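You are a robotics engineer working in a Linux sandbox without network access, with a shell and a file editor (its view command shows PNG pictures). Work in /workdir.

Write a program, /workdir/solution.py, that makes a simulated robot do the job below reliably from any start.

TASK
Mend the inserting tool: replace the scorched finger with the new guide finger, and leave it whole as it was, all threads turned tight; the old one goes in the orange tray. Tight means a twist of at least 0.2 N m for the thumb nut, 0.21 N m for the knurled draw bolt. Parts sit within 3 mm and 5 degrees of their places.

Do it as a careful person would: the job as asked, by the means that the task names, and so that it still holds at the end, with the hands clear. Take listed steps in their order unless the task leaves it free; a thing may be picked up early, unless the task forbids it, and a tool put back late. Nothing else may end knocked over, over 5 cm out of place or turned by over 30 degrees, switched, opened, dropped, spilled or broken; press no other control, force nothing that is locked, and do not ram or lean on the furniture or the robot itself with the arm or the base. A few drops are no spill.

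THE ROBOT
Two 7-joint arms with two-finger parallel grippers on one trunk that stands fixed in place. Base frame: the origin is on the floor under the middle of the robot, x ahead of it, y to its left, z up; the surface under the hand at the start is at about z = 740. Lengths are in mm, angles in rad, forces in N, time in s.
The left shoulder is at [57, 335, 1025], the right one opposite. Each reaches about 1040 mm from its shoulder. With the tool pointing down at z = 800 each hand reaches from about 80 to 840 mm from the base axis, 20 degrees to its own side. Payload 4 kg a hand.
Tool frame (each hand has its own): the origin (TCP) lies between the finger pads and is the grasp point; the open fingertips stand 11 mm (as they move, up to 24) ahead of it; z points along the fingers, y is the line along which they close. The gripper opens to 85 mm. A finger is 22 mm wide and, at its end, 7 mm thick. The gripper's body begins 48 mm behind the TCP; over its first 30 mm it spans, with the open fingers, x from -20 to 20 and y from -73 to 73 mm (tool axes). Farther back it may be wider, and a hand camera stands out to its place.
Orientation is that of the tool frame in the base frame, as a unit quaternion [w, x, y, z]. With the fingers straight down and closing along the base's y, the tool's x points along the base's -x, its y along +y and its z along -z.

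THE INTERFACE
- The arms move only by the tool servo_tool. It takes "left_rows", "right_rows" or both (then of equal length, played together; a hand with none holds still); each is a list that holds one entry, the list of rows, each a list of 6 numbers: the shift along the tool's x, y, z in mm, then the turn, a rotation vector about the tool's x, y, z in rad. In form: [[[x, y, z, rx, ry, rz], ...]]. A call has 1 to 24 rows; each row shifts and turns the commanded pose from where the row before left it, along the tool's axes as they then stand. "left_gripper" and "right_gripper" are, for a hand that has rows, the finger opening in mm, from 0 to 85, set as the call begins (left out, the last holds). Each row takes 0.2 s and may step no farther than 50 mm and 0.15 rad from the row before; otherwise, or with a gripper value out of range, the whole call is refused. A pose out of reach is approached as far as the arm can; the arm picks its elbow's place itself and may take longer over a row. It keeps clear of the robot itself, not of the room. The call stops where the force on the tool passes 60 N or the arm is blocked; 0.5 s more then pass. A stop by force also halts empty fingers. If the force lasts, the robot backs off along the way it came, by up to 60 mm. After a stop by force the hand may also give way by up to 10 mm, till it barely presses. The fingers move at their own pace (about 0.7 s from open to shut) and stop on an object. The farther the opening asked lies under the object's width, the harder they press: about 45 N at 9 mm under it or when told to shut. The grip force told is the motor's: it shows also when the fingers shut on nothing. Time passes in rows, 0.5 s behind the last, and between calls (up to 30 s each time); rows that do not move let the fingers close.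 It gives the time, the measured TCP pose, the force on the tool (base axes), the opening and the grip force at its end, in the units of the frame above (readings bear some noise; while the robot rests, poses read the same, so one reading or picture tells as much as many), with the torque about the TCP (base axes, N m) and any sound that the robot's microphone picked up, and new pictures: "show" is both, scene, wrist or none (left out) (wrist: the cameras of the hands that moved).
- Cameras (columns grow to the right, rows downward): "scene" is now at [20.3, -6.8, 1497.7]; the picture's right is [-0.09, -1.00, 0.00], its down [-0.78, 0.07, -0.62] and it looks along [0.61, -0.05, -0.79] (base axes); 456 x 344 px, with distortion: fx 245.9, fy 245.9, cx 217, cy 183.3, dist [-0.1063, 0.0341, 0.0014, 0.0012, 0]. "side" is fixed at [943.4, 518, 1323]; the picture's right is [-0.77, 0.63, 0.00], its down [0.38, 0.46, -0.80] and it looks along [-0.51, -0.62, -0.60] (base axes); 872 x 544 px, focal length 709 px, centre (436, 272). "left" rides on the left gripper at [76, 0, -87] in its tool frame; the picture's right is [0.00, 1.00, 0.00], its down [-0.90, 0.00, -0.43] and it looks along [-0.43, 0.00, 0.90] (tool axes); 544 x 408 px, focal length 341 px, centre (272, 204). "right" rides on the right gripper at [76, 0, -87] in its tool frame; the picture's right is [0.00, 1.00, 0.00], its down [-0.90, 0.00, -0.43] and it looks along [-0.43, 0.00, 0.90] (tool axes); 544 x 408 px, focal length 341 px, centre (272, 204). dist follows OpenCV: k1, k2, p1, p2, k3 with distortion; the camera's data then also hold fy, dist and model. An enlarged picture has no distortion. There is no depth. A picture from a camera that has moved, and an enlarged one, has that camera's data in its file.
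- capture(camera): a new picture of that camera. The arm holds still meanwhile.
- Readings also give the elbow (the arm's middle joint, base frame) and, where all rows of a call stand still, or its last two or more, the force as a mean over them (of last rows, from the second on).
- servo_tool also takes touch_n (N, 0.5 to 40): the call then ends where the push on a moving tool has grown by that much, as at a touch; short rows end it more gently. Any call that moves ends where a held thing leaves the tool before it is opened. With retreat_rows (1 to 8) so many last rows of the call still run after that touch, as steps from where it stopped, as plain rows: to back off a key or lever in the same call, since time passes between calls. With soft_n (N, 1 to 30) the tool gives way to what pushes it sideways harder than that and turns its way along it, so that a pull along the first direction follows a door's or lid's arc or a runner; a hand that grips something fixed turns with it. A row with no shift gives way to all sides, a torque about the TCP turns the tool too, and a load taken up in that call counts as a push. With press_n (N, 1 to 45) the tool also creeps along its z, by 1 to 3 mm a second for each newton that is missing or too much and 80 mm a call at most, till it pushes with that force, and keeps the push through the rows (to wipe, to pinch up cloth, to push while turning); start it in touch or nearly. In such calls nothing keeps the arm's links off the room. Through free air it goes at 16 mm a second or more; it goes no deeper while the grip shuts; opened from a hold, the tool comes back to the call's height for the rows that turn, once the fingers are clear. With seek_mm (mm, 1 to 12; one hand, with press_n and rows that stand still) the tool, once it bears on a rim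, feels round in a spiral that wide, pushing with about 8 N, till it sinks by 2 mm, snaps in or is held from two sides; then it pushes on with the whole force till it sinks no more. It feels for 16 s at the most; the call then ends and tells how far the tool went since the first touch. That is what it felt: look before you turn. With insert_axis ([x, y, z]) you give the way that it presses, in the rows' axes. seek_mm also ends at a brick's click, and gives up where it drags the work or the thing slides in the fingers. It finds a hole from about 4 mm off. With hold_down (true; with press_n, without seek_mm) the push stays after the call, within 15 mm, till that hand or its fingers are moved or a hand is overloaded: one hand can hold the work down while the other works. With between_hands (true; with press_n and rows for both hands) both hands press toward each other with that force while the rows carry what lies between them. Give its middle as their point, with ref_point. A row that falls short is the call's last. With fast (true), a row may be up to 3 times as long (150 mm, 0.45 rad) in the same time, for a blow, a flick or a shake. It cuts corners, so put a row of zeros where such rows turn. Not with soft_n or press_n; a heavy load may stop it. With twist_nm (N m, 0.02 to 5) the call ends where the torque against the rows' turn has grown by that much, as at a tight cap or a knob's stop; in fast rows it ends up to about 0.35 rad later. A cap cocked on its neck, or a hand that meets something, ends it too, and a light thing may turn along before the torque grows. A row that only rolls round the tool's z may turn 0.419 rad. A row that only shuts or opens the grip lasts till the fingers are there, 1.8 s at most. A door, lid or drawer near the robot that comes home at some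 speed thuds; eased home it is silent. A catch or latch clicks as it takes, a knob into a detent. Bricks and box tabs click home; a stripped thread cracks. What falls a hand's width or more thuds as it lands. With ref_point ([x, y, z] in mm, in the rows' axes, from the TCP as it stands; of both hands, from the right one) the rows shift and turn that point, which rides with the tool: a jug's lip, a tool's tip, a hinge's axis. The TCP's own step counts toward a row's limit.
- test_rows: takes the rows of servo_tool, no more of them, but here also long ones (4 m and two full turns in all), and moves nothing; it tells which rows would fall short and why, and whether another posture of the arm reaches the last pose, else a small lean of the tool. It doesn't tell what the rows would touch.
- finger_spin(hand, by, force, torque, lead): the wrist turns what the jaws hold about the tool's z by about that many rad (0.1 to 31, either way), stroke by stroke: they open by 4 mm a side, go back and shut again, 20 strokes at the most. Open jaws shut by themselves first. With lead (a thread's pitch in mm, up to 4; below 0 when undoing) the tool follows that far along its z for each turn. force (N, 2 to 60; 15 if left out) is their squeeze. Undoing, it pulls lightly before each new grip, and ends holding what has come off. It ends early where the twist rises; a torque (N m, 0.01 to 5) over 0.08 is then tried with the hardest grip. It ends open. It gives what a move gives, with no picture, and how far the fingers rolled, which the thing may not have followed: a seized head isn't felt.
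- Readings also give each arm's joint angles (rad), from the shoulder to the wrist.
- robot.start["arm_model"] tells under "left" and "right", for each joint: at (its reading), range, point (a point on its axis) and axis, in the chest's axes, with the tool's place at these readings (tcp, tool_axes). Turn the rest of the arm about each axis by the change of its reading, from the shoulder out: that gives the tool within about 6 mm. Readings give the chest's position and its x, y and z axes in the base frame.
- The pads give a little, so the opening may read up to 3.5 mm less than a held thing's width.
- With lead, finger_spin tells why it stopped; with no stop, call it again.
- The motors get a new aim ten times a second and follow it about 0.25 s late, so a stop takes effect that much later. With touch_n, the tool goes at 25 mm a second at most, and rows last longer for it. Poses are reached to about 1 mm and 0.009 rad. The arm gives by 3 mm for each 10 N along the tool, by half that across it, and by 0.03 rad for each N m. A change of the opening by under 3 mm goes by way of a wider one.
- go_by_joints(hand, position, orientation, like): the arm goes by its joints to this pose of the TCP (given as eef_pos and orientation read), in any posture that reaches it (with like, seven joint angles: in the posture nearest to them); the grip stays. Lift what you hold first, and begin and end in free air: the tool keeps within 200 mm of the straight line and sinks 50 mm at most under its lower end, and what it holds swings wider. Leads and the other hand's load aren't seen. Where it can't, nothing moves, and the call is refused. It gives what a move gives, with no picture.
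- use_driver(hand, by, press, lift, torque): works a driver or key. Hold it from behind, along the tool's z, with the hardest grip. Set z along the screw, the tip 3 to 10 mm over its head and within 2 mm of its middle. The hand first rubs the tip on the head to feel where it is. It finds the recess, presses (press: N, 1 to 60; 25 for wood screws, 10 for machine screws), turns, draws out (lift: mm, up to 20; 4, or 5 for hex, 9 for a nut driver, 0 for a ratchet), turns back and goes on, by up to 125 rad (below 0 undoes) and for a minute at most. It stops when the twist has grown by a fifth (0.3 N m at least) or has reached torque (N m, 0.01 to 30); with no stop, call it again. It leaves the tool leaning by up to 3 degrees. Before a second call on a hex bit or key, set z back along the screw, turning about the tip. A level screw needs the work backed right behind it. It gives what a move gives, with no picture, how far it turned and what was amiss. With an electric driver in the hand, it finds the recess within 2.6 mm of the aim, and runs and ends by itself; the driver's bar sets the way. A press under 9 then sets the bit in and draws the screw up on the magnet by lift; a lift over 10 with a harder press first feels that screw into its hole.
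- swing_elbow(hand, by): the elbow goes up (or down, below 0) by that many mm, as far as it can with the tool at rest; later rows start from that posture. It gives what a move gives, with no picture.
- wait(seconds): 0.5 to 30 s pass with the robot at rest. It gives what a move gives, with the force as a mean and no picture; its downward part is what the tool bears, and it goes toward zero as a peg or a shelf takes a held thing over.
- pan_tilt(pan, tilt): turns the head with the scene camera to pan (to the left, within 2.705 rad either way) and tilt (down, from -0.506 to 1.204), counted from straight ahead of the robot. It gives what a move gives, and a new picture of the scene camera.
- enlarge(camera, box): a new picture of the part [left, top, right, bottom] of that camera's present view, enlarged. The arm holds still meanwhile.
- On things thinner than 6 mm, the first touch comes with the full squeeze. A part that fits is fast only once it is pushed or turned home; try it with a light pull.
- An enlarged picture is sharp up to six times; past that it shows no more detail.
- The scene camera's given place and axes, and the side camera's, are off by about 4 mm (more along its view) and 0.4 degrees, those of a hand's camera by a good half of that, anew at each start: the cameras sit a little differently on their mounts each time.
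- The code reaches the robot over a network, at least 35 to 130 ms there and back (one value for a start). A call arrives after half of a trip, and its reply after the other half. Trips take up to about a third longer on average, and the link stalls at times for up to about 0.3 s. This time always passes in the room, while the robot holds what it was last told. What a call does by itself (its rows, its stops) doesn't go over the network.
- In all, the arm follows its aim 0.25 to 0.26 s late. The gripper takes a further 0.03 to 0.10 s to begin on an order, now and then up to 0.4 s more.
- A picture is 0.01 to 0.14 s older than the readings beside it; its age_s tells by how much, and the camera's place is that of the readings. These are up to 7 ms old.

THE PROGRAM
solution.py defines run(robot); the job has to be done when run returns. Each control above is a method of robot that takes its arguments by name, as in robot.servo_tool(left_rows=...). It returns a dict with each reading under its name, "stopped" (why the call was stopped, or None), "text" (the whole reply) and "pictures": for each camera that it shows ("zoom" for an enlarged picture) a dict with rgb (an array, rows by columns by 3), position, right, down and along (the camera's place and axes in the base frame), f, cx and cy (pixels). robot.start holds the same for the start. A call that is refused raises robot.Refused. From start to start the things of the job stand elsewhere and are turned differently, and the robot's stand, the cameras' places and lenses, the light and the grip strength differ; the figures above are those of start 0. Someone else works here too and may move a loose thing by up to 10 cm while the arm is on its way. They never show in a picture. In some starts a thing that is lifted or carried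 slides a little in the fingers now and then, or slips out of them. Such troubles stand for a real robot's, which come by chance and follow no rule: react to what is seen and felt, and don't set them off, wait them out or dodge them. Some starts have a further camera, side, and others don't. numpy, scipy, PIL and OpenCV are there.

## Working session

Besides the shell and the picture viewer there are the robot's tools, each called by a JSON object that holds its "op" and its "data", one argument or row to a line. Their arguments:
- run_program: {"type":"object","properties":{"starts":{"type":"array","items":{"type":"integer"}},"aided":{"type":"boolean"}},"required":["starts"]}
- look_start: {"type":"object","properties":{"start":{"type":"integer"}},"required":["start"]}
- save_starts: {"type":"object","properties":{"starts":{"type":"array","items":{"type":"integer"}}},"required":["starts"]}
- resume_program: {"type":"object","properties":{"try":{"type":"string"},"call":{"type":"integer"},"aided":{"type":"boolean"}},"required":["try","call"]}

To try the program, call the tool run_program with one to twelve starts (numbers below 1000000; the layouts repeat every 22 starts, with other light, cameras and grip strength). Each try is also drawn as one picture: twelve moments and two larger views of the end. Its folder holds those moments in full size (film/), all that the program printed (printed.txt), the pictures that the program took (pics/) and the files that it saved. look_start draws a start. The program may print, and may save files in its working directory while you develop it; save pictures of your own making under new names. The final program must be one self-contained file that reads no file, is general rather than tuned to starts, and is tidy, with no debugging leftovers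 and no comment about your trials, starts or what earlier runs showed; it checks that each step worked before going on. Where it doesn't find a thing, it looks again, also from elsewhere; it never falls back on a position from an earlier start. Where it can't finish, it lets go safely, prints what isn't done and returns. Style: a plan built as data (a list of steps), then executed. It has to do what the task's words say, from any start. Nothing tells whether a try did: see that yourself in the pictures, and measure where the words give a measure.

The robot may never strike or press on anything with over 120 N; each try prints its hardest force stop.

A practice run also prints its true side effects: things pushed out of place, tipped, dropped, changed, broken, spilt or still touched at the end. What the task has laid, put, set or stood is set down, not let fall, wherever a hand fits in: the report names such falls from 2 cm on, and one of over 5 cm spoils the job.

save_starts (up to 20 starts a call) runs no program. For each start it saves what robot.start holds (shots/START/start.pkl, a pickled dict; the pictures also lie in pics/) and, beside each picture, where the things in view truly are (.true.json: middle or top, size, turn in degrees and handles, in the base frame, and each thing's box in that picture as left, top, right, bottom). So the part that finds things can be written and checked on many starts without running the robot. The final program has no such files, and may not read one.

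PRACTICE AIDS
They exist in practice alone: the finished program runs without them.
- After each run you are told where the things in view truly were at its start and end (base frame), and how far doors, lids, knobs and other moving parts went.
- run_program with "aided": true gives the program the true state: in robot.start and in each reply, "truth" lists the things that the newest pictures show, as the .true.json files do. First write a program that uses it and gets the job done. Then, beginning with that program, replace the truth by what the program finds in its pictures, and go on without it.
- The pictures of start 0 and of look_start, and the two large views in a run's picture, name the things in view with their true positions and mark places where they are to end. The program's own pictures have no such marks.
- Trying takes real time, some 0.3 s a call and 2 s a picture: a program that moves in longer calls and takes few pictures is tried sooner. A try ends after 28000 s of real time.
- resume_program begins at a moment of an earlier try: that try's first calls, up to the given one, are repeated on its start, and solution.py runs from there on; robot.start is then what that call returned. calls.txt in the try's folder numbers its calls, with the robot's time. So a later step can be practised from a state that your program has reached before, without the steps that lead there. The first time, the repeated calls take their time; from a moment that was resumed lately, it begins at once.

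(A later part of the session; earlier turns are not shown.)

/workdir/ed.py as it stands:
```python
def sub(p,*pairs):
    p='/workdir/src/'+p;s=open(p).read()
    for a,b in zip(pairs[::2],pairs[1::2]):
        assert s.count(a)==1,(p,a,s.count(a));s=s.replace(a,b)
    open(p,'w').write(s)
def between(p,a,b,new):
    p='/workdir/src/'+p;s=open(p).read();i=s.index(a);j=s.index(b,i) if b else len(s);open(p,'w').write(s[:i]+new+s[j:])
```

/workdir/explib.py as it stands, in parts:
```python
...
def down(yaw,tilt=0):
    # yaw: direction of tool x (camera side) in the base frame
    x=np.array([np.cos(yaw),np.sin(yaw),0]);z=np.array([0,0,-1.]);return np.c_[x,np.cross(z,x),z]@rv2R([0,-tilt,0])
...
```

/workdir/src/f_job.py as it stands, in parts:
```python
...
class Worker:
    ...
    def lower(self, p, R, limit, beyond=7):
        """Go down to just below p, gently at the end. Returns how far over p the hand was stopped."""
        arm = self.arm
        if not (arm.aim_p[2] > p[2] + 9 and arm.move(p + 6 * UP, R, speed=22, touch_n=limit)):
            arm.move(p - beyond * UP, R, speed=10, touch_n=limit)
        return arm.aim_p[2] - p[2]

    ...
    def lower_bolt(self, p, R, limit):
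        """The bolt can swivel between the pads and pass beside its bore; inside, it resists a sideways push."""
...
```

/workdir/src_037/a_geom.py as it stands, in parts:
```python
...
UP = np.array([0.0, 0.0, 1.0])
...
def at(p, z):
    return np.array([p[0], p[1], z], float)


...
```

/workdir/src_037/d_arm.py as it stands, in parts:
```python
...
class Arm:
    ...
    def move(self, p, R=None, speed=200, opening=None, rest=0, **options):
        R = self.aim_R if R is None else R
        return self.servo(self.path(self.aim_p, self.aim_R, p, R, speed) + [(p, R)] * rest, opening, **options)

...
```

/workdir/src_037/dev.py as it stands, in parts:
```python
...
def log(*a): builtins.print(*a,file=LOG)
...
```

```bash
cd /workdir; cat > bl.sh <<'E'
for r in "$@"; do echo $r; sed '/=== 24/q' $r/log.txt | sed -n '/=== 23/,$p' | grep -E "^> (height|lower|released|load)|^!!|touch=[47]" | sed 's/ el \[.*\] \[.*\]\( stopped\)/\1/; s/ el \[.*\]$//; s/(left hand).*//; s/lean.* F/F/' | cut -c1-130 | tail -22; done
E
bash bl.sh runs/04[789]_*
```

```text
runs/047_start81
  #563 [1066.9] l rows=11 touch=7: [458.7 160.3 946. ] F [-0.8  0.3  0.5] T 0.0 op 27.2 43 j7 -0.5 stopped in row 3 
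  #566 [1069.7] l rows=11 touch=7: [457.8 158.6 945.5] F [0.4 0.2 0.2] T 0.01 op 27.2 44 j7 -0.5 stopped in row 3 
  #569 [1072.5] l rows=11 touch=7: [460.3 157.9 944.9] F [0.1 0.  0.1] T -0.01 op 27.2 42 j7 -0.5 stopped in row 3 
  #572 [1075.4] l rows=11 touch=7: [464.2 156.9 944.3] F [-0.5  0.   0.9] T 0.0 op 27.2 43 j7 -0.5 stopped in row 4 
  #575 [1078.2] l rows=10 touch=7: [463.5 159.5 943.6] F [ 1.1 -1.2 -0.7] T -0.02 op 27.2 43 j7 -0.5 stopped in row 3 
  #578 [1082.2] l rows=10 touch=7: [468.2 160.7 904.1] F [3.4 3.3 3.3] T -0.01 op 27.2 43 j7 -0.4
  #580 [1086.2] l rows=9 touch=4: [473.9 155.2 917.7] F [ 0.2  0.2 -0.9] T 0.03 op 27.2 42 j7 -0.5
!! the draw bolt does not go in; gripping it anew
> load draw bolt TRUE-belief [ 2.6  1.9 22.4] at [341.0, -17.0, 849.0] yaw -47.0 (belief -149) tilt 111 (belief 82)
> lower TRUE-belief [ 2.6  1.9 22.4] at [341.0, -17.0, 849.0] yaw -47.0 (belief -149) tilt 111 (belief 82)
  #585 [1099.7] l rows=17 touch=7: [380.9   6.7 772.3] F [ 0.   0.7 -0.2] T 0.03 op 27.2 43 j7 2.3
  #586 [1101.4] l rows=11 touch=7: [381.5   6.6 768.9] F [-0.2  1.3  0.7] T 0.01 op 27.2 43 j7 2.3 stopped in row 6 
> height 0.5
> released draw bolt TRUE-belief [-11.5  -6.4   1. ] at [327.0, -25.0, 749.0] yaw -65.0 (belief -150) tilt 82 (belief 82)
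  #602 [1124.8] l rows=14 touch=4: [460.  163.6 948.4] F [ 0.5 -1.2  1.1] T 0.0 op 27.4 43 j7 -0.5 stopped in row 6 
  #605 [1129.1] l rows=11 touch=7: [461.3 164.6 904.8] F [ 1.3 -2.   0.3] T 0.04 op 27.4 43 j7 -0.4
  #607 [1132.8] l rows=9 touch=4: [464.  161.2 918.8] F [-2.8  0.3  0.6] T 0.02 op 27.4 43 j7 -0.5 stopped in row 8 
> lower TRUE-belief [0.2 0.3 0.6] at [453.0, 151.0, 867.0] yaw 117.0 (belief 60) tilt 1 (belief 1)
  #609 [1136.5] l rows=9 touch=7: [460.6 164.1 881.6] F [ 2.5 -1.9  0.9] T 0.08 op 27.4 43 j7 -0.4
  #610 [1138.3] l rows=7 touch=7: [462.1 162.8 874.1] F [ 5.1 -3.7 -1. ] T 0.13 op 27.6 43 j7 -0.4 stopped in row 6 
> height 0.6
> released draw bolt TRUE-belief [0.9 0.2 0.3] at [455.0, 150.0, 822.0] yaw 117.0 (belief 60) tilt 0 (belief 0)
runs/048_start80
!! TEST swivel 16.0 39.0
  #486 [1018.2] l rows=14 touch=4: [709.9  80.7 947.2] F [ 0.3 -0.2  0. ] T -0.06 op 27.6 42 j7 1.9 stopped in row 7 
  #489 [1021.1] l rows=11 touch=7: [710.4  82.5 946.6] F [-0.1  0.8  0.9] T 0.02 op 27.6 44 j7 1.9 stopped in row 4 
  #492 [1024.0] l rows=11 touch=7: [708.4  81.4 946.7] F [-0.7  0.7  1.3] T 0.05 op 27.6 43 j7 1.9 stopped in row 4 
  #495 [1028.3] l rows=11 touch=7: [708.2  79.2 906.3] F [ 0.3 -1.4  1.6] T -0.01 op 27.6 43 j7 1.9
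  #497 [1032.2] l rows=9 touch=4: [697.4  80.4 919.8] F [0.6 0.3 0.2] T 0.0 op 27.6 43 j7 1.9
!! the draw bolt does not go in; gripping it anew
> load draw bolt TRUE-belief [  1.5   8.8 -19.2] at [557.0, 119.0, 810.0] yaw 169.0 (belief 172) tilt 51 (belief 82)
> lower TRUE-belief [  1.5   8.8 -19.2] at [557.0, 119.0, 810.0] yaw 169.0 (belief 172) tilt 51 (belief 82)
  #502 [1045.0] l rows=17 touch=7: [569.2 159.5 775.8] F [0.2 0.2 2.3] T -0.03 op 27.6 43 j7 -0.7
  #503 [1047.0] l rows=11 touch=7: [569.5 159.7 770.5] F [-0.8  0.3  1.4] T 0.0 op 27.6 42 j7 -0.7 stopped in row 7 
> height 0.3
> released draw bolt TRUE-belief [0.9 1.  0.2] at [557.0, 112.0, 749.0] yaw 165.0 (belief 172) tilt 82 (belief 82)
  #515 [1070.2] l rows=14 touch=4: [711.1  81.  904.7] F [0.5 0.9 0. ] T -0.04 op 27.2 43 j7 1.9
  #517 [1073.5] l rows=9 touch=4: [709.7  81.1 919.4] F [1.4 1.3 0.2] T -0.02 op 27.2 43 j7 1.9 stopped in row 6 
> lower TRUE-belief [-0.1  0.6 -0. ] at [710.0, 66.0, 866.0] yaw 11.0 (belief 45) tilt 1 (belief 0)
  #519 [1076.8] l rows=9 touch=4: [710.2  80.9 881.1] F [2.9 1.8 1.5] T 0.02 op 27.2 44 j7 1.9
  #520 [1078.4] l rows=7 touch=4: [710.7  81.7 874.4] F [1.1 3.1 1.3] T 0.02 op 28.0 43 j7 1.9 stopped in row 5 
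> height -1.1
> released draw bolt TRUE-belief [ 0.5  1.1 -0.5] at [711.0, 67.0, 822.0] yaw 11.0 (belief 45) tilt 0 (belief 0)
runs/049_start86
!! TEST swivel 22.0 33.0
  #484 [1056.3] l rows=14 touch=4: [703.9 114.6 905.2] F [ 0.1 -2.8  3.4] T -0.02 op 27.5 38 j7 1.9
  #486 [1060.3] l rows=9 touch=4: [694.3 115.7 918.3] F [-0.5 -0.2 -0.4] T -0.01 op 27.5 38 j7 1.9
!! the draw bolt does not go in; gripping it anew
> load draw bolt TRUE-belief [  5.5   7.7 -21.2] at [567.0, 203.0, 806.0] yaw -160.0 (belief -121) tilt 47 (belief 82)
> lower TRUE-belief [  5.5   7.7 -21.2] at [567.0, 203.0, 806.0] yaw -160.0 (belief -121) tilt 47 (belief 82)
  #490 [1072.6] l rows=17 touch=7: [587.1 238.7 775.5] F [0.5 0.9 2.5] T 0.0 op 27.5 37 j7 -0.6
  #491 [1074.6] l rows=11 touch=7: [587.1 239.2 769.5] F [0.9 0.7 0.2] T 0.01 op 27.5 38 j7 -0.5 stopped in row 7 
> height 0.4
> released draw bolt TRUE-belief [-0.7 -0.1  1.3] at [561.0, 195.0, 749.0] yaw 161.0 (belief -120) tilt 83 (belief 82)
  #503 [1095.8] l rows=14 touch=4: [704.3 115.5 950.9] F [0.7 0.7 0.5] T 0.02 op 27.5 38 j7 1.9 stopped in row 5 
  #506 [1100.4] l rows=12 touch=7: [704.2 117.2 904.7] F [0.6 0.5 0.4] T 0.01 op 27.5 37 j7 1.9
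  #508 [1103.7] l rows=9 touch=4: [702.6 117.1 918.4] F [ 1.6 -0.6 -0.2] T 0.04 op 27.5 38 j7 1.9 stopped in row 5 
> lower TRUE-belief [-0.1 -0.6 -1.1] at [704.0, 102.0, 864.0] yaw 56.0 (belief 90) tilt 3 (belief 0)
  #510 [1107.1] l rows=9 touch=7: [703.9 116.8 889.5] F [ 0.7 -0.2 -0.7] T 0.01 op 27.5 37 j7 1.9 stopped in row 9 
> height 15.6
> lower TRUE-belief [ 0.  -1.2 -1.2] at [704.0, 101.0, 840.0] yaw 56.0 (belief 90) tilt 2 (belief 0)
  #513 [1109.9] l rows=3 touch=7: [703.5 116.9 885.1] F [ 3.3 -0.1  2.5] T 0.03 op 27.5 38 j7 2.0
  #514 [1111.8] l rows=7 touch=7: [705.1 115.2 875.8] F [ 1.5 -0.2  0.8] T 0.07 op 27.5 38 j7 2.0 stopped in row 6 
> height 1.9
> released draw bolt TRUE-belief [ 0.7 -0.7  0.5] at [705.0, 100.0, 822.0] yaw 57.0 (belief 90) tilt 0 (belief 0)
```

```bash
cd /workdir; ls runs | tail -3; grep -n "def put_down" -A75 src/f_job.py
```

```text
047_start81
048_start80
049_start86
385:    def put_down(self, goal):
386-        """Set the held part down on the table or in the tray, after a last look at the spot."""
387-        arm, thing, hold, tray = self.arm, self.arm.held, self.arm.hold, self.bench.things["tray"]
388-        hand, R = hold.hand(goal.p, goal.Q)
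389-        under = (goal.p + thing.kind.points @ goal.Q.T) * [1, 1, 0] + self.body.p[2] * UP
390-        hover, limit, early = (80, 7, 80) if thing.shunned else (self.HOVER, 3, 9)     # it may sit askew in the hand
391-        self.travel(hand + hover * UP, R)
392-        view = arm.look()
393-        if goal.place == "tray":
394-            as_expected = self.warmth(view, tray.p + disc(45, 4), tray) > 0.85
395-        else:
396-            as_expected = self.warmth(view, np.concatenate([under + shift for shift in disc(20, 0)])) < 0.08
397-        if as_expected:
398-            if -14 < self.lower(hand, R, limit, beyond=15) < early:
399-                thing.p, thing.Q = at(thing.p, goal.p[2]), goal.Q
400-                return self.let_go(goal.place)
401-            thing.shunned += (hold,)
402-            self.back_off()
403-        print(f"the place for the {thing.name} is not as it was; choosing anew")
404-        if goal.place == "table":
405-            self.bench.give_up(under.mean(0), 60)
406-
407-    def insert(self, goal):
408-        """Lower the held part into its seat, feeling round where it catches."""
409-        arm, thing, hold = self.arm, self.arm.held, self.arm.hold
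410-        hand, R = hold.hand(goal.p, goal.Q)
411-        if thing.kind is NUT:
412-            R = arm.rolled(hand, R, -self.STROKE / 2)
413-        above, centre, lowest = hand + UP * thing.kind.rise, hand, np.inf
414-        self.travel(above + 12 * UP, arm.eased(above + 12 * UP, R, 6))
415-        for i, shift in enumerate(FEELING_ROUND):
416-            if i:
417-                arm.move(arm.aim_p + 3 * UP, R, speed=20)
418-                arm.move(at(centre + shift, arm.aim_p[2]), R, speed=20, touch_n=8)
419-            elif not arm.move(above, R, speed=25, rest=1, touch_n=5):
420-                arm.settle(above, R)
421-            height = (self.lower_bolt if thing.kind is BOLT else self.lower)(centre + shift, R, 7 if i else 4)
422-            if height < -6:
423-                break
424-            if height < lowest - 3:
425-                centre, lowest = at(arm.aim_p, hand[2]), height
426-            if height < thing.kind.leeway and (thing.kind is not NUT or self.starts_thread()):
427-                if height > 1 and not thing.kind.thread:
428-                    self.press_home()
429-                thing.p, thing.Q = goal.p, goal.Q
430-                return self.let_go(goal.place)
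431-        print(f"the {thing.name} does not go in; gripping it anew")
432-        thing.shunned += (hold,)
433-        arm.hold = replace(hold, exact=False)
434-        arm.move(at(arm.aim_p, max(above[2], arm.aim_p[2])), R, speed=25, touch_n=12)
435-
436-    def lower_bolt(self, p, R, limit):
437-        """The bolt can swivel between the pads and pass beside its bore; inside, it resists a sideways push."""
438-        arm = self.arm
439-        if arm.aim_p[2] > p[2] + 58:
440-            arm.move(p + 30 * UP, R, speed=22, touch_n=limit)
441-            if arm.aim_p[2] > p[2] + 58:
442-                return arm.aim_p[2] - p[2]
443-            arm.move(at(p, arm.aim_p[2] + 14), R, speed=20, rest=1)
444-            over = arm.aim_p
445-            if not arm.move(over + 10 * R[:, 1], R, speed=6, touch_n=4):
446-                return -np.inf
447-            arm.move(at(p, over[2]), R, speed=15, rest=1)
448-        return self.lower(p, R, limit)
449-
450-    def press_home(self):
451-        """Push the held part down while it circles a little."""
452-        p, R = self.arm.aim_p, self.arm.aim_R
453-        self.arm.servo([(p + 0.9 * heading(a), R) for a in around(12, 4 * np.pi)] + [(p, R)] * 2, press_n=10)
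454-        self.arm.resync()
455-
456-    def deliver(self, thing, place):
457-        if place == "tray":
458-            self.locate(self.bench.things["tray"])
459-        goal = self.choose(thing, place).goal
460-        if goal.place in SEATED:
```

```bash
cd /workdir; cat > e21.py <<'E'
from ed import sub,between
between('f_job.py','    def lower_bolt','    def press_home','''    def lower_bolt(self, p, R, limit):
        """The bolt can swivel between the pads and pass beside its bore, so it is tried halfway down."""
        arm, entered = self.arm, p[2] + 58
        if arm.aim_p[2] > entered:
            arm.move(p + 30 * UP, R, speed=22, touch_n=limit)
            if arm.aim_p[2] > entered:
                return arm.aim_p[2] - p[2]
            if not self.resists_sideways(at(p, arm.aim_p[2] + 14), R):
                return -np.inf
        return self.lower(p, R, limit)

    def resists_sideways(self, p, R):
        """Whether, with the hand at this pose, the held part is guided and cannot be moved sideways."""
        self.arm.move(p, R, speed=20, rest=1)
        guided = self.arm.move(p + 14 * R[:, 1], R, speed=6, touch_n=4)
        self.arm.move(p, R, speed=15, rest=1)
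        return guided

''')
sub('f_job.py','''        hover, limit, early = (80, 7, 80) if thing.shunned else (self.HOVER, 3, 9)     # it may sit askew in the hand
''','''        askew = bool(thing.shunned)     # after a failure the part may hang lower than it is thought to
        hover, limit, early = (80, 7, 80) if askew else (self.HOVER, 3, 9)
''')
E
python3 e21.py; python3 mk.py sc.py
```

```text
(no output)
```

{"op": "run_program", "data": {
  "starts": [66,67,68,69,70,71],
  "aided": true
}}

```text
start 66: the program ran to its end; ended at 1181 s after 611 calls; force stops 0; side effects: none; picture: runs/050_start66/film.png
truly, at the start (base frame, mm): guide finger middle [605.0, 80.0, 797.0], turned -90.0 degrees; guide finger middle [622.0, 90.0, 797.0], turned -30.0 degrees; guide finger middle [665.0, -110.0, 783.0], turned -90.0 degrees; guide finger middle [588.0, 90.0, 797.0], turned -150.0 degrees; clamp ring middle [605.0, 100.0, 784.0], turned -90.0 degrees; bronze stripper middle [605.0, 100.0, 814.0], turned -90.0 degrees; guide cap middle [605.0, 100.0, 839.0], turned -90.0 degrees; thumb nut middle [605.0, 162.0, 798.0], turned -90.0 degrees; thumb nut middle [605.0, 38.0, 799.0], turned -90.0 degrees; knurled draw bolt middle [605.0, 100.0, 818.0], turned -90.0 degrees; scorched finger middle [588.0, 110.0, 797.0], turned 150.0 degrees; orange tray top [564.0, -111.0, 744.0], turned -5.0 degrees; orange tray middle [564.0, -111.0, 755.0], turned -5.0 degrees; inserting tool leaflet middle [814.0, 69.0, 873.0], turned -83.0 degrees
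truly, at the end (base frame, mm): clamp ring middle [605.0, 100.0, 784.0], turned -90.0 degrees; bronze stripper middle [462.0, 146.0, 776.0], turned -90.0 degrees; guide cap middle [442.0, 47.0, 750.0], turned -90.0 degrees; thumb nut middle [605.0, 162.0, 798.0], turned 84.0 degrees; thumb nut middle [443.0, -53.0, 753.0], turned -53.0 degrees; knurled draw bolt middle [484.0, 250.0, 749.0], turned -143.0 degrees; scorched finger middle [565.0, -116.0, 748.0], turned -135.0 degrees; orange tray top [563.0, -119.0, 744.0], turned -3.0 degrees
TEST drop draw bolt at [540.  168.8 895.9]
the draw bolt slipped out of the hand; trying again
TEST drop first nut at [600.3  34.7 828.3]
MOVED orange tray [564.0, -111.0, 755.0] [563.0, -117.0, 755.0] by call 161
the first nut slipped out of the hand; trying again
TEST drop scorched finger at [580.   20.  891.8]
the scorched finger slipped out of the hand; trying again
the fingers did not find the scorched finger; trying again
the fingers did not find the scorched finger; trying again
the fingers did not find the scorched finger; trying again
the fingers did not find the scorched finger; trying again
the fingers did not find the first nut; trying again
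FAILED step 18 bring ['first nut', 'tool'] call 608: Trouble the first nut could not be brought to the tool

start 67: the program ran to its end; ended at 616 s after 301 calls; force stops 0; side effects: none; picture: runs/050_start67/film.png
truly, at the start (base frame, mm): guide finger middle [555.0, 30.0, 797.0], turned -90.0 degrees; guide finger middle [572.0, 40.0, 797.0], turned -30.0 degrees; guide finger middle [572.0, 60.0, 797.0], turned 30.0 degrees; guide finger middle [555.0, 70.0, 797.0], turned 90.0 degrees; guide finger middle [615.0, -160.0, 783.0], turned -90.0 degrees; guide finger middle [538.0, 40.0, 797.0], turned -150.0 degrees; clamp ring middle [555.0, 50.0, 784.0], turned -90.0 degrees; bronze stripper middle [555.0, 50.0, 814.0], turned -90.0 degrees; guide cap middle [555.0, 50.0, 839.0], turned -90.0 degrees; thumb nut middle [555.0, 112.0, 798.0], turned -90.0 degrees; thumb nut middle [555.0, -12.0, 799.0], turned -90.0 degrees; knurled draw bolt middle [555.0, 50.0, 818.0], turned -90.0 degrees; scorched finger middle [538.0, 60.0, 797.0], turned 150.0 degrees; orange tray top [500.0, -93.0, 744.0], turned -10.0 degrees; orange tray middle [500.0, -93.0, 755.0], turned -10.0 degrees; inserting tool leaflet middle [776.0, 27.0, 873.0], turned -78.0 degrees
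truly, at the end (base frame, mm): guide finger middle [555.0, 30.0, 797.0], turned -90.0 degrees; guide finger middle [572.0, 40.0, 797.0], turned -30.0 degrees; guide finger middle [572.0, 60.0, 797.0], turned 30.0 degrees; guide finger middle [555.0, 70.0, 797.0], turned 90.0 degrees; guide finger middle [538.0, 40.0, 797.0], turned -150.0 degrees; clamp ring middle [552.0, 346.0, 746.0], turned -60.0 degrees; bronze stripper middle [471.0, 146.0, 776.0], turned -135.0 degrees; guide cap middle [391.0, 46.0, 750.0], turned -92.0 degrees; thumb nut middle [539.0, 214.0, 753.0], turned 85.0 degrees; thumb nut middle [391.0, -34.0, 748.0], turned 32.0 degrees; knurled draw bolt middle [425.0, 239.0, 749.0], turned -173.0 degrees; scorched finger middle [496.0, -97.0, 747.0], turned 135.0 degrees; orange tray top [500.0, -93.0, 744.0], turned -10.0 degrees; through screw middle [515.0, 607.0, 784.0], turned -90.0 degrees; through screw middle [515.0, 633.0, 784.0], turned -90.0 degrees; cross screwdriver middle [420.0, 740.0, 755.0], turned 86.0 degrees
TEST drop guide cap at [483.2  57.  859.4]
the guide cap slipped out of the hand; trying again
TEST drop second nut at [552.9 206.3 824.2]
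the second nut slipped out of the hand; trying again
TEST drop new finger at [584.1 -76.6 880. ]
the new finger slipped out of the hand; trying again
FAILED step 14 bring ['new finger', 'tool'] call 298: Trouble neither hand can move the new finger

start 68: the program ran to its end; ended at 253 s after 133 calls; force stops 0; side effects: none; picture: runs/050_start68/film.png
truly, at the start (base frame, mm): guide finger middle [455.0, 630.0, 797.0], turned -90.0 degrees; guide finger middle [472.0, 640.0, 797.0], turned -30.0 degrees; guide finger middle [515.0, 440.0, 783.0], turned -90.0 degrees; guide finger middle [438.0, 640.0, 797.0], turned -150.0 degrees; clamp ring middle [455.0, 650.0, 784.0], turned -90.0 degrees; bronze stripper middle [455.0, 650.0, 814.0], turned -90.0 degrees; guide cap middle [455.0, 650.0, 839.0], turned -90.0 degrees; thumb nut middle [455.0, 712.0, 798.0], turned -90.0 degrees; thumb nut middle [455.0, 588.0, 799.0], turned -90.0 degrees; knurled draw bolt middle [455.0, 650.0, 818.0], turned -90.0 degrees; scorched finger middle [438.0, 660.0, 797.0], turned 150.0 degrees; orange tray top [385.0, 330.0, 744.0], turned -90.0 degrees; orange tray middle [385.0, 330.0, 755.0], turned -90.0 degrees; inserting tool leaflet middle [722.0, 699.0, 873.0], turned -96.0 degrees
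truly, at the end (base frame, mm): guide finger middle [455.0, 630.0, 797.0], turned -90.0 degrees; guide finger middle [473.0, 640.0, 797.0], turned -30.0 degrees; guide finger middle [473.0, 660.0, 797.0], turned 30.0 degrees; guide finger middle [455.0, 670.0, 797.0], turned 90.0 degrees; guide finger middle [515.0, 440.0, 783.0], turned -90.0 degrees; guide finger middle [437.0, 640.0, 797.0], turned -150.0 degrees; clamp ring middle [455.0, 650.0, 784.0], turned -90.0 degrees; bronze stripper middle [389.0, 657.0, 790.0], turned -75.0 degrees; guide cap middle [324.0, 774.0, 750.0], turned -90.0 degrees; thumb nut middle [455.0, 712.0, 798.0], turned -90.0 degrees; thumb nut middle [455.0, 588.0, 799.0], turned -90.0 degrees; knurled draw bolt middle [442.0, 832.0, 749.0], turned -120.0 degrees; scorched finger middle [437.0, 660.0, 797.0], turned 150.0 degrees; orange tray top [385.0, 330.0, 744.0], turned -90.0 degrees; orange tray middle [385.0, 330.0, 755.0], turned -90.0 degrees
TEST drop stripper at [410.9 654.4 877.2]
the stripper slipped out of the hand; trying again
FAILED step 5 bring ['stripper', 'table'] call 130: Trouble the stripper is nowhere to be seen

start 69: the program ran to its end; ended at 534 s after 262 calls; force stops 0; side effects: it worn was dropped, not set down; picture: runs/050_start69/film.png
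truly, at the start (base frame, mm): guide finger middle [455.0, 630.0, 797.0], turned -90.0 degrees; guide finger middle [472.0, 640.0, 797.0], turned -30.0 degrees; guide finger middle [515.0, 440.0, 783.0], turned -90.0 degrees; guide finger middle [438.0, 640.0, 797.0], turned -150.0 degrees; clamp ring middle [455.0, 650.0, 784.0], turned -90.0 degrees; bronze stripper middle [455.0, 650.0, 814.0], turned -90.0 degrees; guide cap middle [455.0, 650.0, 839.0], turned -90.0 degrees; thumb nut middle [455.0, 712.0, 798.0], turned -90.0 degrees; thumb nut middle [455.0, 588.0, 799.0], turned -90.0 degrees; knurled draw bolt middle [455.0, 650.0, 818.0], turned -90.0 degrees; orange tray top [385.0, 330.0, 744.0], turned -90.0 degrees; inserting tool leaflet middle [656.0, 640.0, 873.0], turned -89.0 degrees; orange tray middle [385.0, 330.0, 755.0], turned -90.0 degrees
truly, at the end (base frame, mm): guide finger middle [455.0, 630.0, 797.0], turned -90.0 degrees; guide finger middle [472.0, 640.0, 797.0], turned -30.0 degrees; guide finger middle [472.0, 660.0, 797.0], turned 30.0 degrees; guide finger middle [455.0, 670.0, 797.0], turned 90.0 degrees; guide finger middle [515.0, 440.0, 783.0], turned -90.0 degrees; guide finger middle [438.0, 640.0, 797.0], turned -150.0 degrees; clamp ring middle [300.0, 893.0, 746.0], turned -90.0 degrees; bronze stripper middle [408.0, 757.0, 776.0], turned -84.0 degrees; guide cap middle [336.0, 715.0, 768.0], turned 139.0 degrees; thumb nut middle [400.0, 853.0, 748.0], turned 78.0 degrees; thumb nut middle [439.0, 512.0, 748.0], turned 31.0 degrees; knurled draw bolt middle [249.0, 617.0, 751.0], turned -90.0 degrees; scorched finger middle [434.0, 608.0, 758.0], turned -19.0 degrees; orange tray top [385.0, 330.0, 744.0],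 turned -90.0 degrees; orange tray middle [385.0, 330.0, 755.0], turned -90.0 degrees
TEST drop guide cap at [442.6 690.  863.8]
the guide cap slipped out of the hand; trying again
TEST drop stripper at [408.5 752.7 875.5]
the stripper slipped out of the hand; trying again
TEST drop scorched finger at [431.8 615.2 884.2]
the scorched finger slipped out of the hand; trying again
FAILED step 12 bring ['scorched finger', 'tray'] call 259: Trouble neither hand can move the scorched finger

start 70: the program ran to its end; ended at 210 s after 100 calls; force stops 0; side effects: none; picture: runs/050_start70/film.png
truly, at the start (base frame, mm): guide finger middle [696.0, 53.0, 797.0], turned -135.0 degrees; guide finger middle [730.0, 62.0, 797.0], turned -15.0 degrees; guide finger middle [725.0, 81.0, 797.0], turned 45.0 degrees; guide finger middle [605.0, -124.0, 783.0], turned -135.0 degrees; guide finger middle [691.0, 72.0, 797.0], turned 165.0 degrees; clamp ring middle [711.0, 67.0, 784.0], turned -135.0 degrees; bronze stripper middle [711.0, 67.0, 814.0], turned -135.0 degrees; guide cap middle [711.0, 67.0, 839.0], turned -135.0 degrees; thumb nut middle [755.0, 111.0, 798.0], turned -135.0 degrees; thumb nut middle [667.0, 23.0, 799.0], turned -135.0 degrees; knurled draw bolt middle [711.0, 67.0, 818.0], turned -135.0 degrees; scorched finger middle [705.0, 86.0, 797.0], turned 105.0 degrees; orange tray top [435.0, -110.0, 744.0], turned -135.0 degrees; orange tray middle [435.0, -110.0, 755.0], turned -135.0 degrees
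truly, at the end (base frame, mm): guide finger middle [730.0, 62.0, 797.0], turned -15.0 degrees; guide finger middle [725.0, 81.0, 797.0], turned 45.0 degrees; guide finger middle [691.0, 72.0, 797.0], turned 165.0 degrees; clamp ring middle [711.0, 67.0, 784.0], turned -135.0 degrees; bronze stripper middle [710.0, 67.0, 814.0], turned -135.0 degrees; guide cap middle [711.0, 67.0, 839.0], turned -135.0 degrees; thumb nut middle [755.0, 111.0, 798.0], turned -135.0 degrees; thumb nut middle [667.0, 23.0, 799.0], turned -135.0 degrees; knurled draw bolt middle [558.0, -83.0, 789.0], turned 174.0 degrees; scorched finger middle [705.0, 87.0, 797.0], turned 105.0 degrees; orange tray top [435.0, -110.0, 744.0], turned -135.0 degrees
TEST drop draw bolt at [681.7  88.3 896.8]
the draw bolt slipped out of the hand; trying again
FAILED step 3 bring ['draw bolt', 'table'] call 97: Trouble the draw bolt is nowhere to be seen

start 71: the program ran to its end; ended at 808 s after 420 calls; force stops 0; side effects: none; picture: runs/050_start71/film.png
truly, at the start (base frame, mm): guide finger middle [730.0, 62.0, 797.0], turned -15.0 degrees; guide finger middle [725.0, 81.0, 797.0], turned 45.0 degrees; guide finger middle [605.0, -124.0, 783.0], turned -135.0 degrees; guide finger middle [691.0, 72.0, 797.0], turned 165.0 degrees; clamp ring middle [711.0, 67.0, 784.0], turned -135.0 degrees; bronze stripper middle [711.0, 67.0, 814.0], turned -135.0 degrees; guide cap middle [711.0, 67.0, 839.0], turned -135.0 degrees; thumb nut middle [755.0, 111.0, 798.0], turned -135.0 degrees; thumb nut middle [667.0, 23.0, 799.0], turned -135.0 degrees; knurled draw bolt middle [711.0, 67.0, 818.0], turned -135.0 degrees; scorched finger middle [705.0, 86.0, 797.0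], turned 105.0 degrees; orange tray top [435.0, -110.0, 744.0], turned -135.0 degrees; orange tray middle [435.0, -110.0, 755.0], turned -135.0 degrees
truly, at the end (base frame, mm): guide finger middle [697.0, 53.0, 797.0], turned -135.0 degrees; guide finger middle [716.0, 48.0, 797.0], turned -75.0 degrees; guide finger middle [730.0, 62.0, 797.0], turned -15.0 degrees; guide finger middle [725.0, 81.0, 797.0], turned 45.0 degrees; guide finger middle [542.0, -59.0, 744.0], turned -49.0 degrees; guide finger middle [691.0, 72.0, 797.0], turned 165.0 degrees; clamp ring middle [462.0, 61.0, 746.0], turned -135.0 degrees; bronze stripper middle [542.0, 22.0, 776.0], turned -134.0 degrees; guide cap middle [702.0, 243.0, 750.0], turned -135.0 degrees; thumb nut middle [743.0, 342.0, 748.0], turned 77.0 degrees; thumb nut middle [620.0, -1.0, 748.0], turned 34.0 degrees; knurled draw bolt middle [581.0, 163.0, 749.0], turned 135.0 degrees; scorched finger middle [435.0, -110.0, 747.0], turned -67.0 degrees; orange tray top [435.0, -110.0, 744.0], turned -135.0 degrees
TEST drop first nut at [630.6  -0.6 828.8]
the first nut slipped out of the hand; trying again
TEST drop scorched finger at [493.2 -66.8 905.6]
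the scorched finger slipped out of the hand; trying again
TEST drop new finger at [618.2 -97.7 897. ]
the new finger slipped out of the hand; trying again
FAILED step 14 bring ['new finger', 'tool'] call 417: Trouble the new finger could not be brought to the tool
```

```bash
cd /workdir; for s in 66 67 68 69 70 71; do echo "##### $s"; grep -E "^> (recover|study|from_two|located|sighting|choose|take )|^!!" runs/050_start$s/log.txt | tac | awk '{print} /TEST drop/{n++; if(n>=1)exit}' | tac | cut -c1-200 | head -24; done
```

```text
##### 66
!! TEST drop scorched finger at [580.   20.  891.8]
!! the scorched finger slipped out of the hand; trying again
> recover scorched finger lost TRUE-belief [  46.9   -3.2 -151.1] at [623.0, -3.0, 744.0] yaw 40.0 (belief 140) tilt 93 (belief 0)
> sighting 0.38 [593.1 -26.8 742.4] tilt 90 (match 0.65)
> sighting 0.00 [ 508.2 -111.3  745.5] tilt 93 (match 0.25)
> sighting 0.00 [414.4 -56.4 745.5] tilt 93 (match 0.25)
> sighting 0.00 [512.6 -62.  742.4] tilt 90 (match 0.25)
> study scorched finger [623.2  -2.4 742.4] tilt 90
> from_two_sides 0.59 [593.6 -26.2 744.1] tilt 91 
> located scorched finger flange [593.6 -26.2 744.1] TRUE-belief [-0.4 -1.6  0.5] at [623.0, -3.0, 744.0] yaw 40.0 (belief 130) tilt 93 (belief 91) 6s
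> choose scorched finger flange->tray left exact False gripyaw 90 tilt 55 off [ 0.  24.1 50.9] to [ 536.6 -138.2  743.1] yaw 135 tilt 70 posture [38.   1.4  2.3] [53.1  1.3  1.7] 0.3s gaps -2.2 16.6
> choose scorched finger flange->tray left exact False gripyaw 90 tilt 55 off [ 0.  24.1 50.9] to [ 536.6 -138.2  743.1] yaw 135 tilt 70 posture [38.   1.4  2.3] [53.1  1.3  1.7] 0.3s gaps -2.2 16.6
> take scorched finger flange TRUE-belief [-0.4 -1.6  0.5] at [623.0, -3.0, 744.0] yaw 40.0 (belief 130) tilt 93 (belief 91)
!! the fingers did not find the scorched finger; trying again
> sighting 0.34 [592.8 -26.1 742.4] tilt 90 (match 0.73)
> sighting 0.15 [592.1 -68.4 742.4] tilt 90 (match 0.35)
> sighting 0.00 [619.5  -0.  742.4] tilt 90 (match 0.25)
> sighting 0.00 [ 607.5 -144.2  745.5] tilt 93 (match 0.25)
> study scorched finger [623.2  -2.1 742.4] tilt 90
> from_two_sides 0.53 [650.   19.9 747.3] tilt 87 
> located scorched finger flange [650.   19.9 747.3] TRUE-belief [ 2.6  2.  -5.1] at [623.0, -3.0, 744.0] yaw 40.0 (belief -50) tilt 93 (belief 87) 7s
> choose scorched finger flange->tray left exact False gripyaw -90 tilt 90 off [-0.  22.5 62. ] to [591.8 -83.  743.1] yaw -45 tilt 70 posture [135.6   0.8   1.7] [51.   1.3  1.7] 0.1s gaps 5.2 18.5
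> choose scorched finger flange->tray left exact False gripyaw -90 tilt 90 off [-0.  22.5 62. ] to [591.8 -83.  743.1] yaw -45 tilt 70 posture [135.6   0.8   1.7] [51.   1.3  1.7] 0.1s gaps 5.2 18.5
> take scorched finger flange TRUE-belief [ 2.6  2.  -5.1] at [623.0, -3.0, 744.0] yaw 40.0 (belief -50) tilt 93 (belief 87)
##### 67
!! TEST drop new finger at [584.1 -76.6 880. ]
!! the new finger slipped out of the hand; trying again
> recover new finger lost TRUE-belief [-23.4  93.4 -83.9] at [555.0, 30.0, 797.0] yaw -90.0 (belief -142) tilt 0 (belief 6)
> sighting 0.60 [591.3 -82.9 741.9] tilt 90 (match 0.64)
> sighting 0.27 [699.2 -58.8 745. ] tilt 93 (match 0.59)
> sighting 0.41 [651.1 175.8 741.9] tilt 90 (match 0.54)
> sighting 0.15 [580.8 -48.  741.9] tilt 90 (match 0.46)
> study new finger [ 620.9 -107.9  741.9] tilt 90
> from_two_sides 0.42 [591.1 -83.5 742.1] tilt 90 
> study new finger [659.  137.9 741.9] tilt 90
> from_two_sides 0.49 [655.6 151.4 746.6] tilt 93 
> located new finger table [655.6 151.4 746.6] TRUE-belief [-91.8 -53.6  52.6] at [572.0, 60.0, 797.0] yaw 30.0 (belief 102) tilt 0 (belief 93) 11s
!! FAILED step 14 bring ['new finger', 'tool'] call 298: Trouble neither hand can move the new finger
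##### 68
!! TEST drop stripper at [410.9 654.4 877.2]
!! the stripper slipped out of the hand; trying again
> recover stripper lost TRUE-belief [  0.6  -1.8 -86.5] at [389.0, 657.0, 790.0] yaw -75.0 (belief 90) tilt 0 (belief 0)
> sighting 0.07 [388.2 680.9 740.1] tilt 0 (match 0.54)
> sighting 0.08 [497.  705.8 758. ] tilt 98 (match 0.52)
> sighting 0.06 [385.  600.9 758. ] tilt 98 (match 0.51)
> sighting 0.13 [517.4 645.1 758. ] tilt 98 (match 0.46)
> sighting 0.06 [509.7 710.4 758. ] tilt 98 (match 0.58)
> sighting 0.07 [388.7 625.1 740.1] tilt 0 (match 0.50)
> sighting 0.03 [506.2 602.8 740.1] tilt 0 (match 0.49)
> sighting 0.09 [399.  662.4 758. ] tilt 98 (match 0.48)
> sighting 0.10 [396.5 646.4 758. ] tilt 98 (match 0.60)
> sighting 0.10 [502.9 588.5 758. ] tilt 98 (match 0.55)
> sighting 0.08 [532.4 661.2 758. ] tilt 98 (match 0.55)
> sighting 0.10 [394.9 646.4 758. ] tilt 98 (match 0.52)
> sighting 0.10 [517.3 639.7 758. ] tilt 98 (match 0.57)
> sighting 0.08 [499.1 602.1 758. ] tilt 98 (match 0.54)
> sighting 0.14 [397.7 671.7 740.1] tilt 0 (match 0.49)
> sighting 0.00 [502.9 686.3 758. ] tilt 98 (match 0.24)
> sighting 0.18 [394.  636.9 758. ] tilt 98 (match 0.55)
> sighting 0.08 [529.9 618.5 758. ] tilt 98 (match 0.52)
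> sighting 0.09 [412.8 599.9 740.1] tilt 0 (match 0.50)
> sighting 0.15 [651.4 847.  758. ] tilt 98 (match 0.44)
> study stripper [404.6 670.4 752.9] tilt 98
##### 69
!! TEST drop scorched finger at [431.8 615.2 884.2]
!! the scorched finger slipped out of the hand; trying again
> recover scorched finger lost TRUE-belief [   5.9   14.7 -128.1] at [434.0, 608.0, 758.0] yaw -19.0 (belief 136) tilt 93 (belief 2)
> sighting 0.46 [399.5 621.9 746. ] tilt 93 (match 0.67)
> sighting 0.09 [433.5 608.7 742.8] tilt 90 (match 0.35)
> sighting 0.09 [184.8 608.1 742.8] tilt 90 (match 0.31)
> sighting 0.00 [291.4 642.4 742.8] tilt 90 (match 0.25)
> study scorched finger [436.  609.  743.8] tilt 93
> from_two_sides 0.47 [397.8 621.6 759.8] tilt 93 
> located scorched finger flange [397.8 621.6 759.8] TRUE-belief [-0.2 -0.7  0.4] at [434.0, 608.0, 758.0] yaw -19.0 (belief 160) tilt 93 (belief 93) 6s
!! FAILED step 12 bring ['scorched finger', 'tray'] call 259: Trouble neither hand can move the scorched finger
##### 70
!! TEST drop draw bolt at [681.7  88.3 896.8]
!! the draw bolt slipped out of the hand; trying again
> recover draw bolt lost TRUE-belief [-115.6 -179.4 -105.4] at [558.0, -83.0, 789.0] yaw 174.0 (belief 62) tilt 180 (belief 26)
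> sighting 0.00 [739.  -51.7 740.9] tilt 82 (match 0.26)
> sighting 0.20 [ 571.8 -166.8  740.9] tilt 82 (match 0.34)
> sighting 0.13 [476.2 -61.5 740.9] tilt 82 (match 0.34)
> sighting 0.16 [805.   21.5 740.9] tilt 82 (match 0.33)
> sighting 0.00 [620.8 -98.8 740.9] tilt 82 (match 0.24)
> study draw bolt [ 565.5 -119.7  747.1] tilt 82
> from_two_sides 0.06 [ 602.  -158.4  740.9] tilt 83 
> study draw bolt [833.2  59.9 747.1] tilt 82
> from_two_sides 0.07 [823.9  85.  754.5] tilt 83 
> sighting 0.18 [ 560.8 -170.2  740.9] tilt 82 (match 0.43)
> sighting 0.00 [464.6 -42.2 740.9] tilt 82 (match 0.21)
> sighting 0.00 [644.5   8.6 740.9] tilt 82 (match 0.25)
> sighting 0.00 [654.2   0.3 740.9] tilt 82 (match 0.25)
> sighting 0.00 [ 616.  -135.6  740.9] tilt 82 (match 0.24)
> sighting 0.00 [770.8  48.6 740.9] tilt 82 (match 0.23)
> sighting 0.08 [640.4 -70.2 740.9] tilt 82 (match 0.34)
> sighting 0.07 [ 482.1 -138.1  740.9] tilt 83 (match 0.31)
> sighting 0.12 [664.1 -14.5 740.9] tilt 83 (match 0.31)
> sighting 0.00 [ 493.7 -360.4  740.9] tilt 82 (match 0.23)
!! FAILED step 3 bring ['draw bolt', 'table'] call 97: Trouble the draw bolt is nowhere to be seen
##### 71
!! TEST drop new finger at [618.2 -97.7 897. ]
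!! the new finger slipped out of the hand; trying again
> recover new finger lost TRUE-belief [ -34.9   49.3 -152.7] at [590.0, -35.0, 744.0] yaw -109.0 (belief -158) tilt 93 (belief 2)
> sighting 0.71 [577.4 -70.6 743.4] tilt 90 (match 0.85)
> sighting 0.39 [ 710.  -104.1  746.6] tilt 93 (match 0.66)
> sighting 0.06 [647.3  10.7 743.4] tilt 90 (match 0.40)
> sighting 0.12 [ 737.1 -278.9  743.4] tilt 90 (match 0.34)
> study new finger [590.7 -34.1 743.4] tilt 90
> from_two_sides 0.56 [578.5 -71.1 746.5] tilt 93 
> located new finger table [578.5 -71.1 746.5] TRUE-belief [-1.4 -0.3 -0.3] at [590.0, -35.0, 744.0] yaw -109.0 (belief -109) tilt 93 (belief 93) 7s
> choose new finger table->table left exact False gripyaw 180 tilt 90 off [-22.5   0.   34. ] to [567.3 -87.1 746.6] yaw -49 tilt 93 posture [92.4  1.1  1.1] [128.6   0.9  -0.1] 1.3s gaps 2.0 2.0
> sighting 0.69 [578.3 -70.7 746.5] tilt 93 (match 0.81)
> located new finger table [578.3 -70.7 746.5] TRUE-belief [-1.2 -0.8 -0.3] at [590.0, -35.0, 744.0] yaw -109.0 (belief -109) tilt 93 (belief 93) 2s
> choose new finger table->table left exact False gripyaw 180 tilt 90 off [-22.5   0.   34. ] to [567.3 -87.2 746.6] yaw -49 tilt 93 posture [92.8  1.1  1.1] [128.6   0.9  -0.1] 1.3s gaps 2.0 2.0
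> take new finger table TRUE-belief [-1.2 -0.8 -0.3] at [590.0, -35.0, 744.0] yaw -109.0 (belief -109) tilt 93 (belief 93)
> choose new finger hand->table left exact False gripyaw 180 tilt 90 off [-21.2   0.   34.5] to [567.7 -86.8 746.6] yaw -49 tilt 93 posture [91.7  1.1  1.1] [129.2   0.9  -0.1] 0.2s gaps 16.1 0.7
> choose new finger table->table left exact False gripyaw 180 tilt 90 off [-22.5   0.   34. ] to [567.7 -86.8 746.6] yaw -49 tilt 93 posture [128.1   0.9  -0.1] [128.7   0.9  -0.1] 1.2s gaps 2.0 2.0
> sighting 0.58 [568.7 -88.5 746.6] tilt 93 (match 0.86)
> located new finger table [568.7 -88.5 746.6] TRUE-belief [-0.4  0.2 -0.4] at [543.0, -59.0, 744.0] yaw -49.0 (belief -49) tilt 93 (belief 93) 2s
> choose new finger table->table left exact False gripyaw 180 tilt 90 off [-22.5   0.   34. ] to [567.5 -87.  746.6] yaw -49 tilt 93 posture [126.8   0.9  -0.1] [128.6   0.9  -0.1] 1.3s gaps 2.0 2.0
> take new finger table TRUE-belief [-0.4  0.2 -0.4] at [543.0, -59.0, 744.0] yaw -49.0 (belief -49) tilt 93 (belief 93)
> choose new finger hand->table left exact False gripyaw 180 tilt 90 off [-21.5  -0.   34.4] to [567.2 -87.3 746.6] yaw -50 tilt 93 posture [126.2   1.   -0.1] [129.1   0.9  -0.1] 0.2s gaps 17.1 1.0
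> choose new finger table->table left exact False gripyaw 180 tilt 90 off [-22.5   0.   34. ] to [567.2 -87.3 746.6] yaw -50 tilt 93 posture [128.9   0.9  -0.1] [128.6   0.9  -0.1] 1.3s gaps 2.0 2.0
> sighting 0.61 [567.1 -87.2 746.6] tilt 93 (match 0.87)
```

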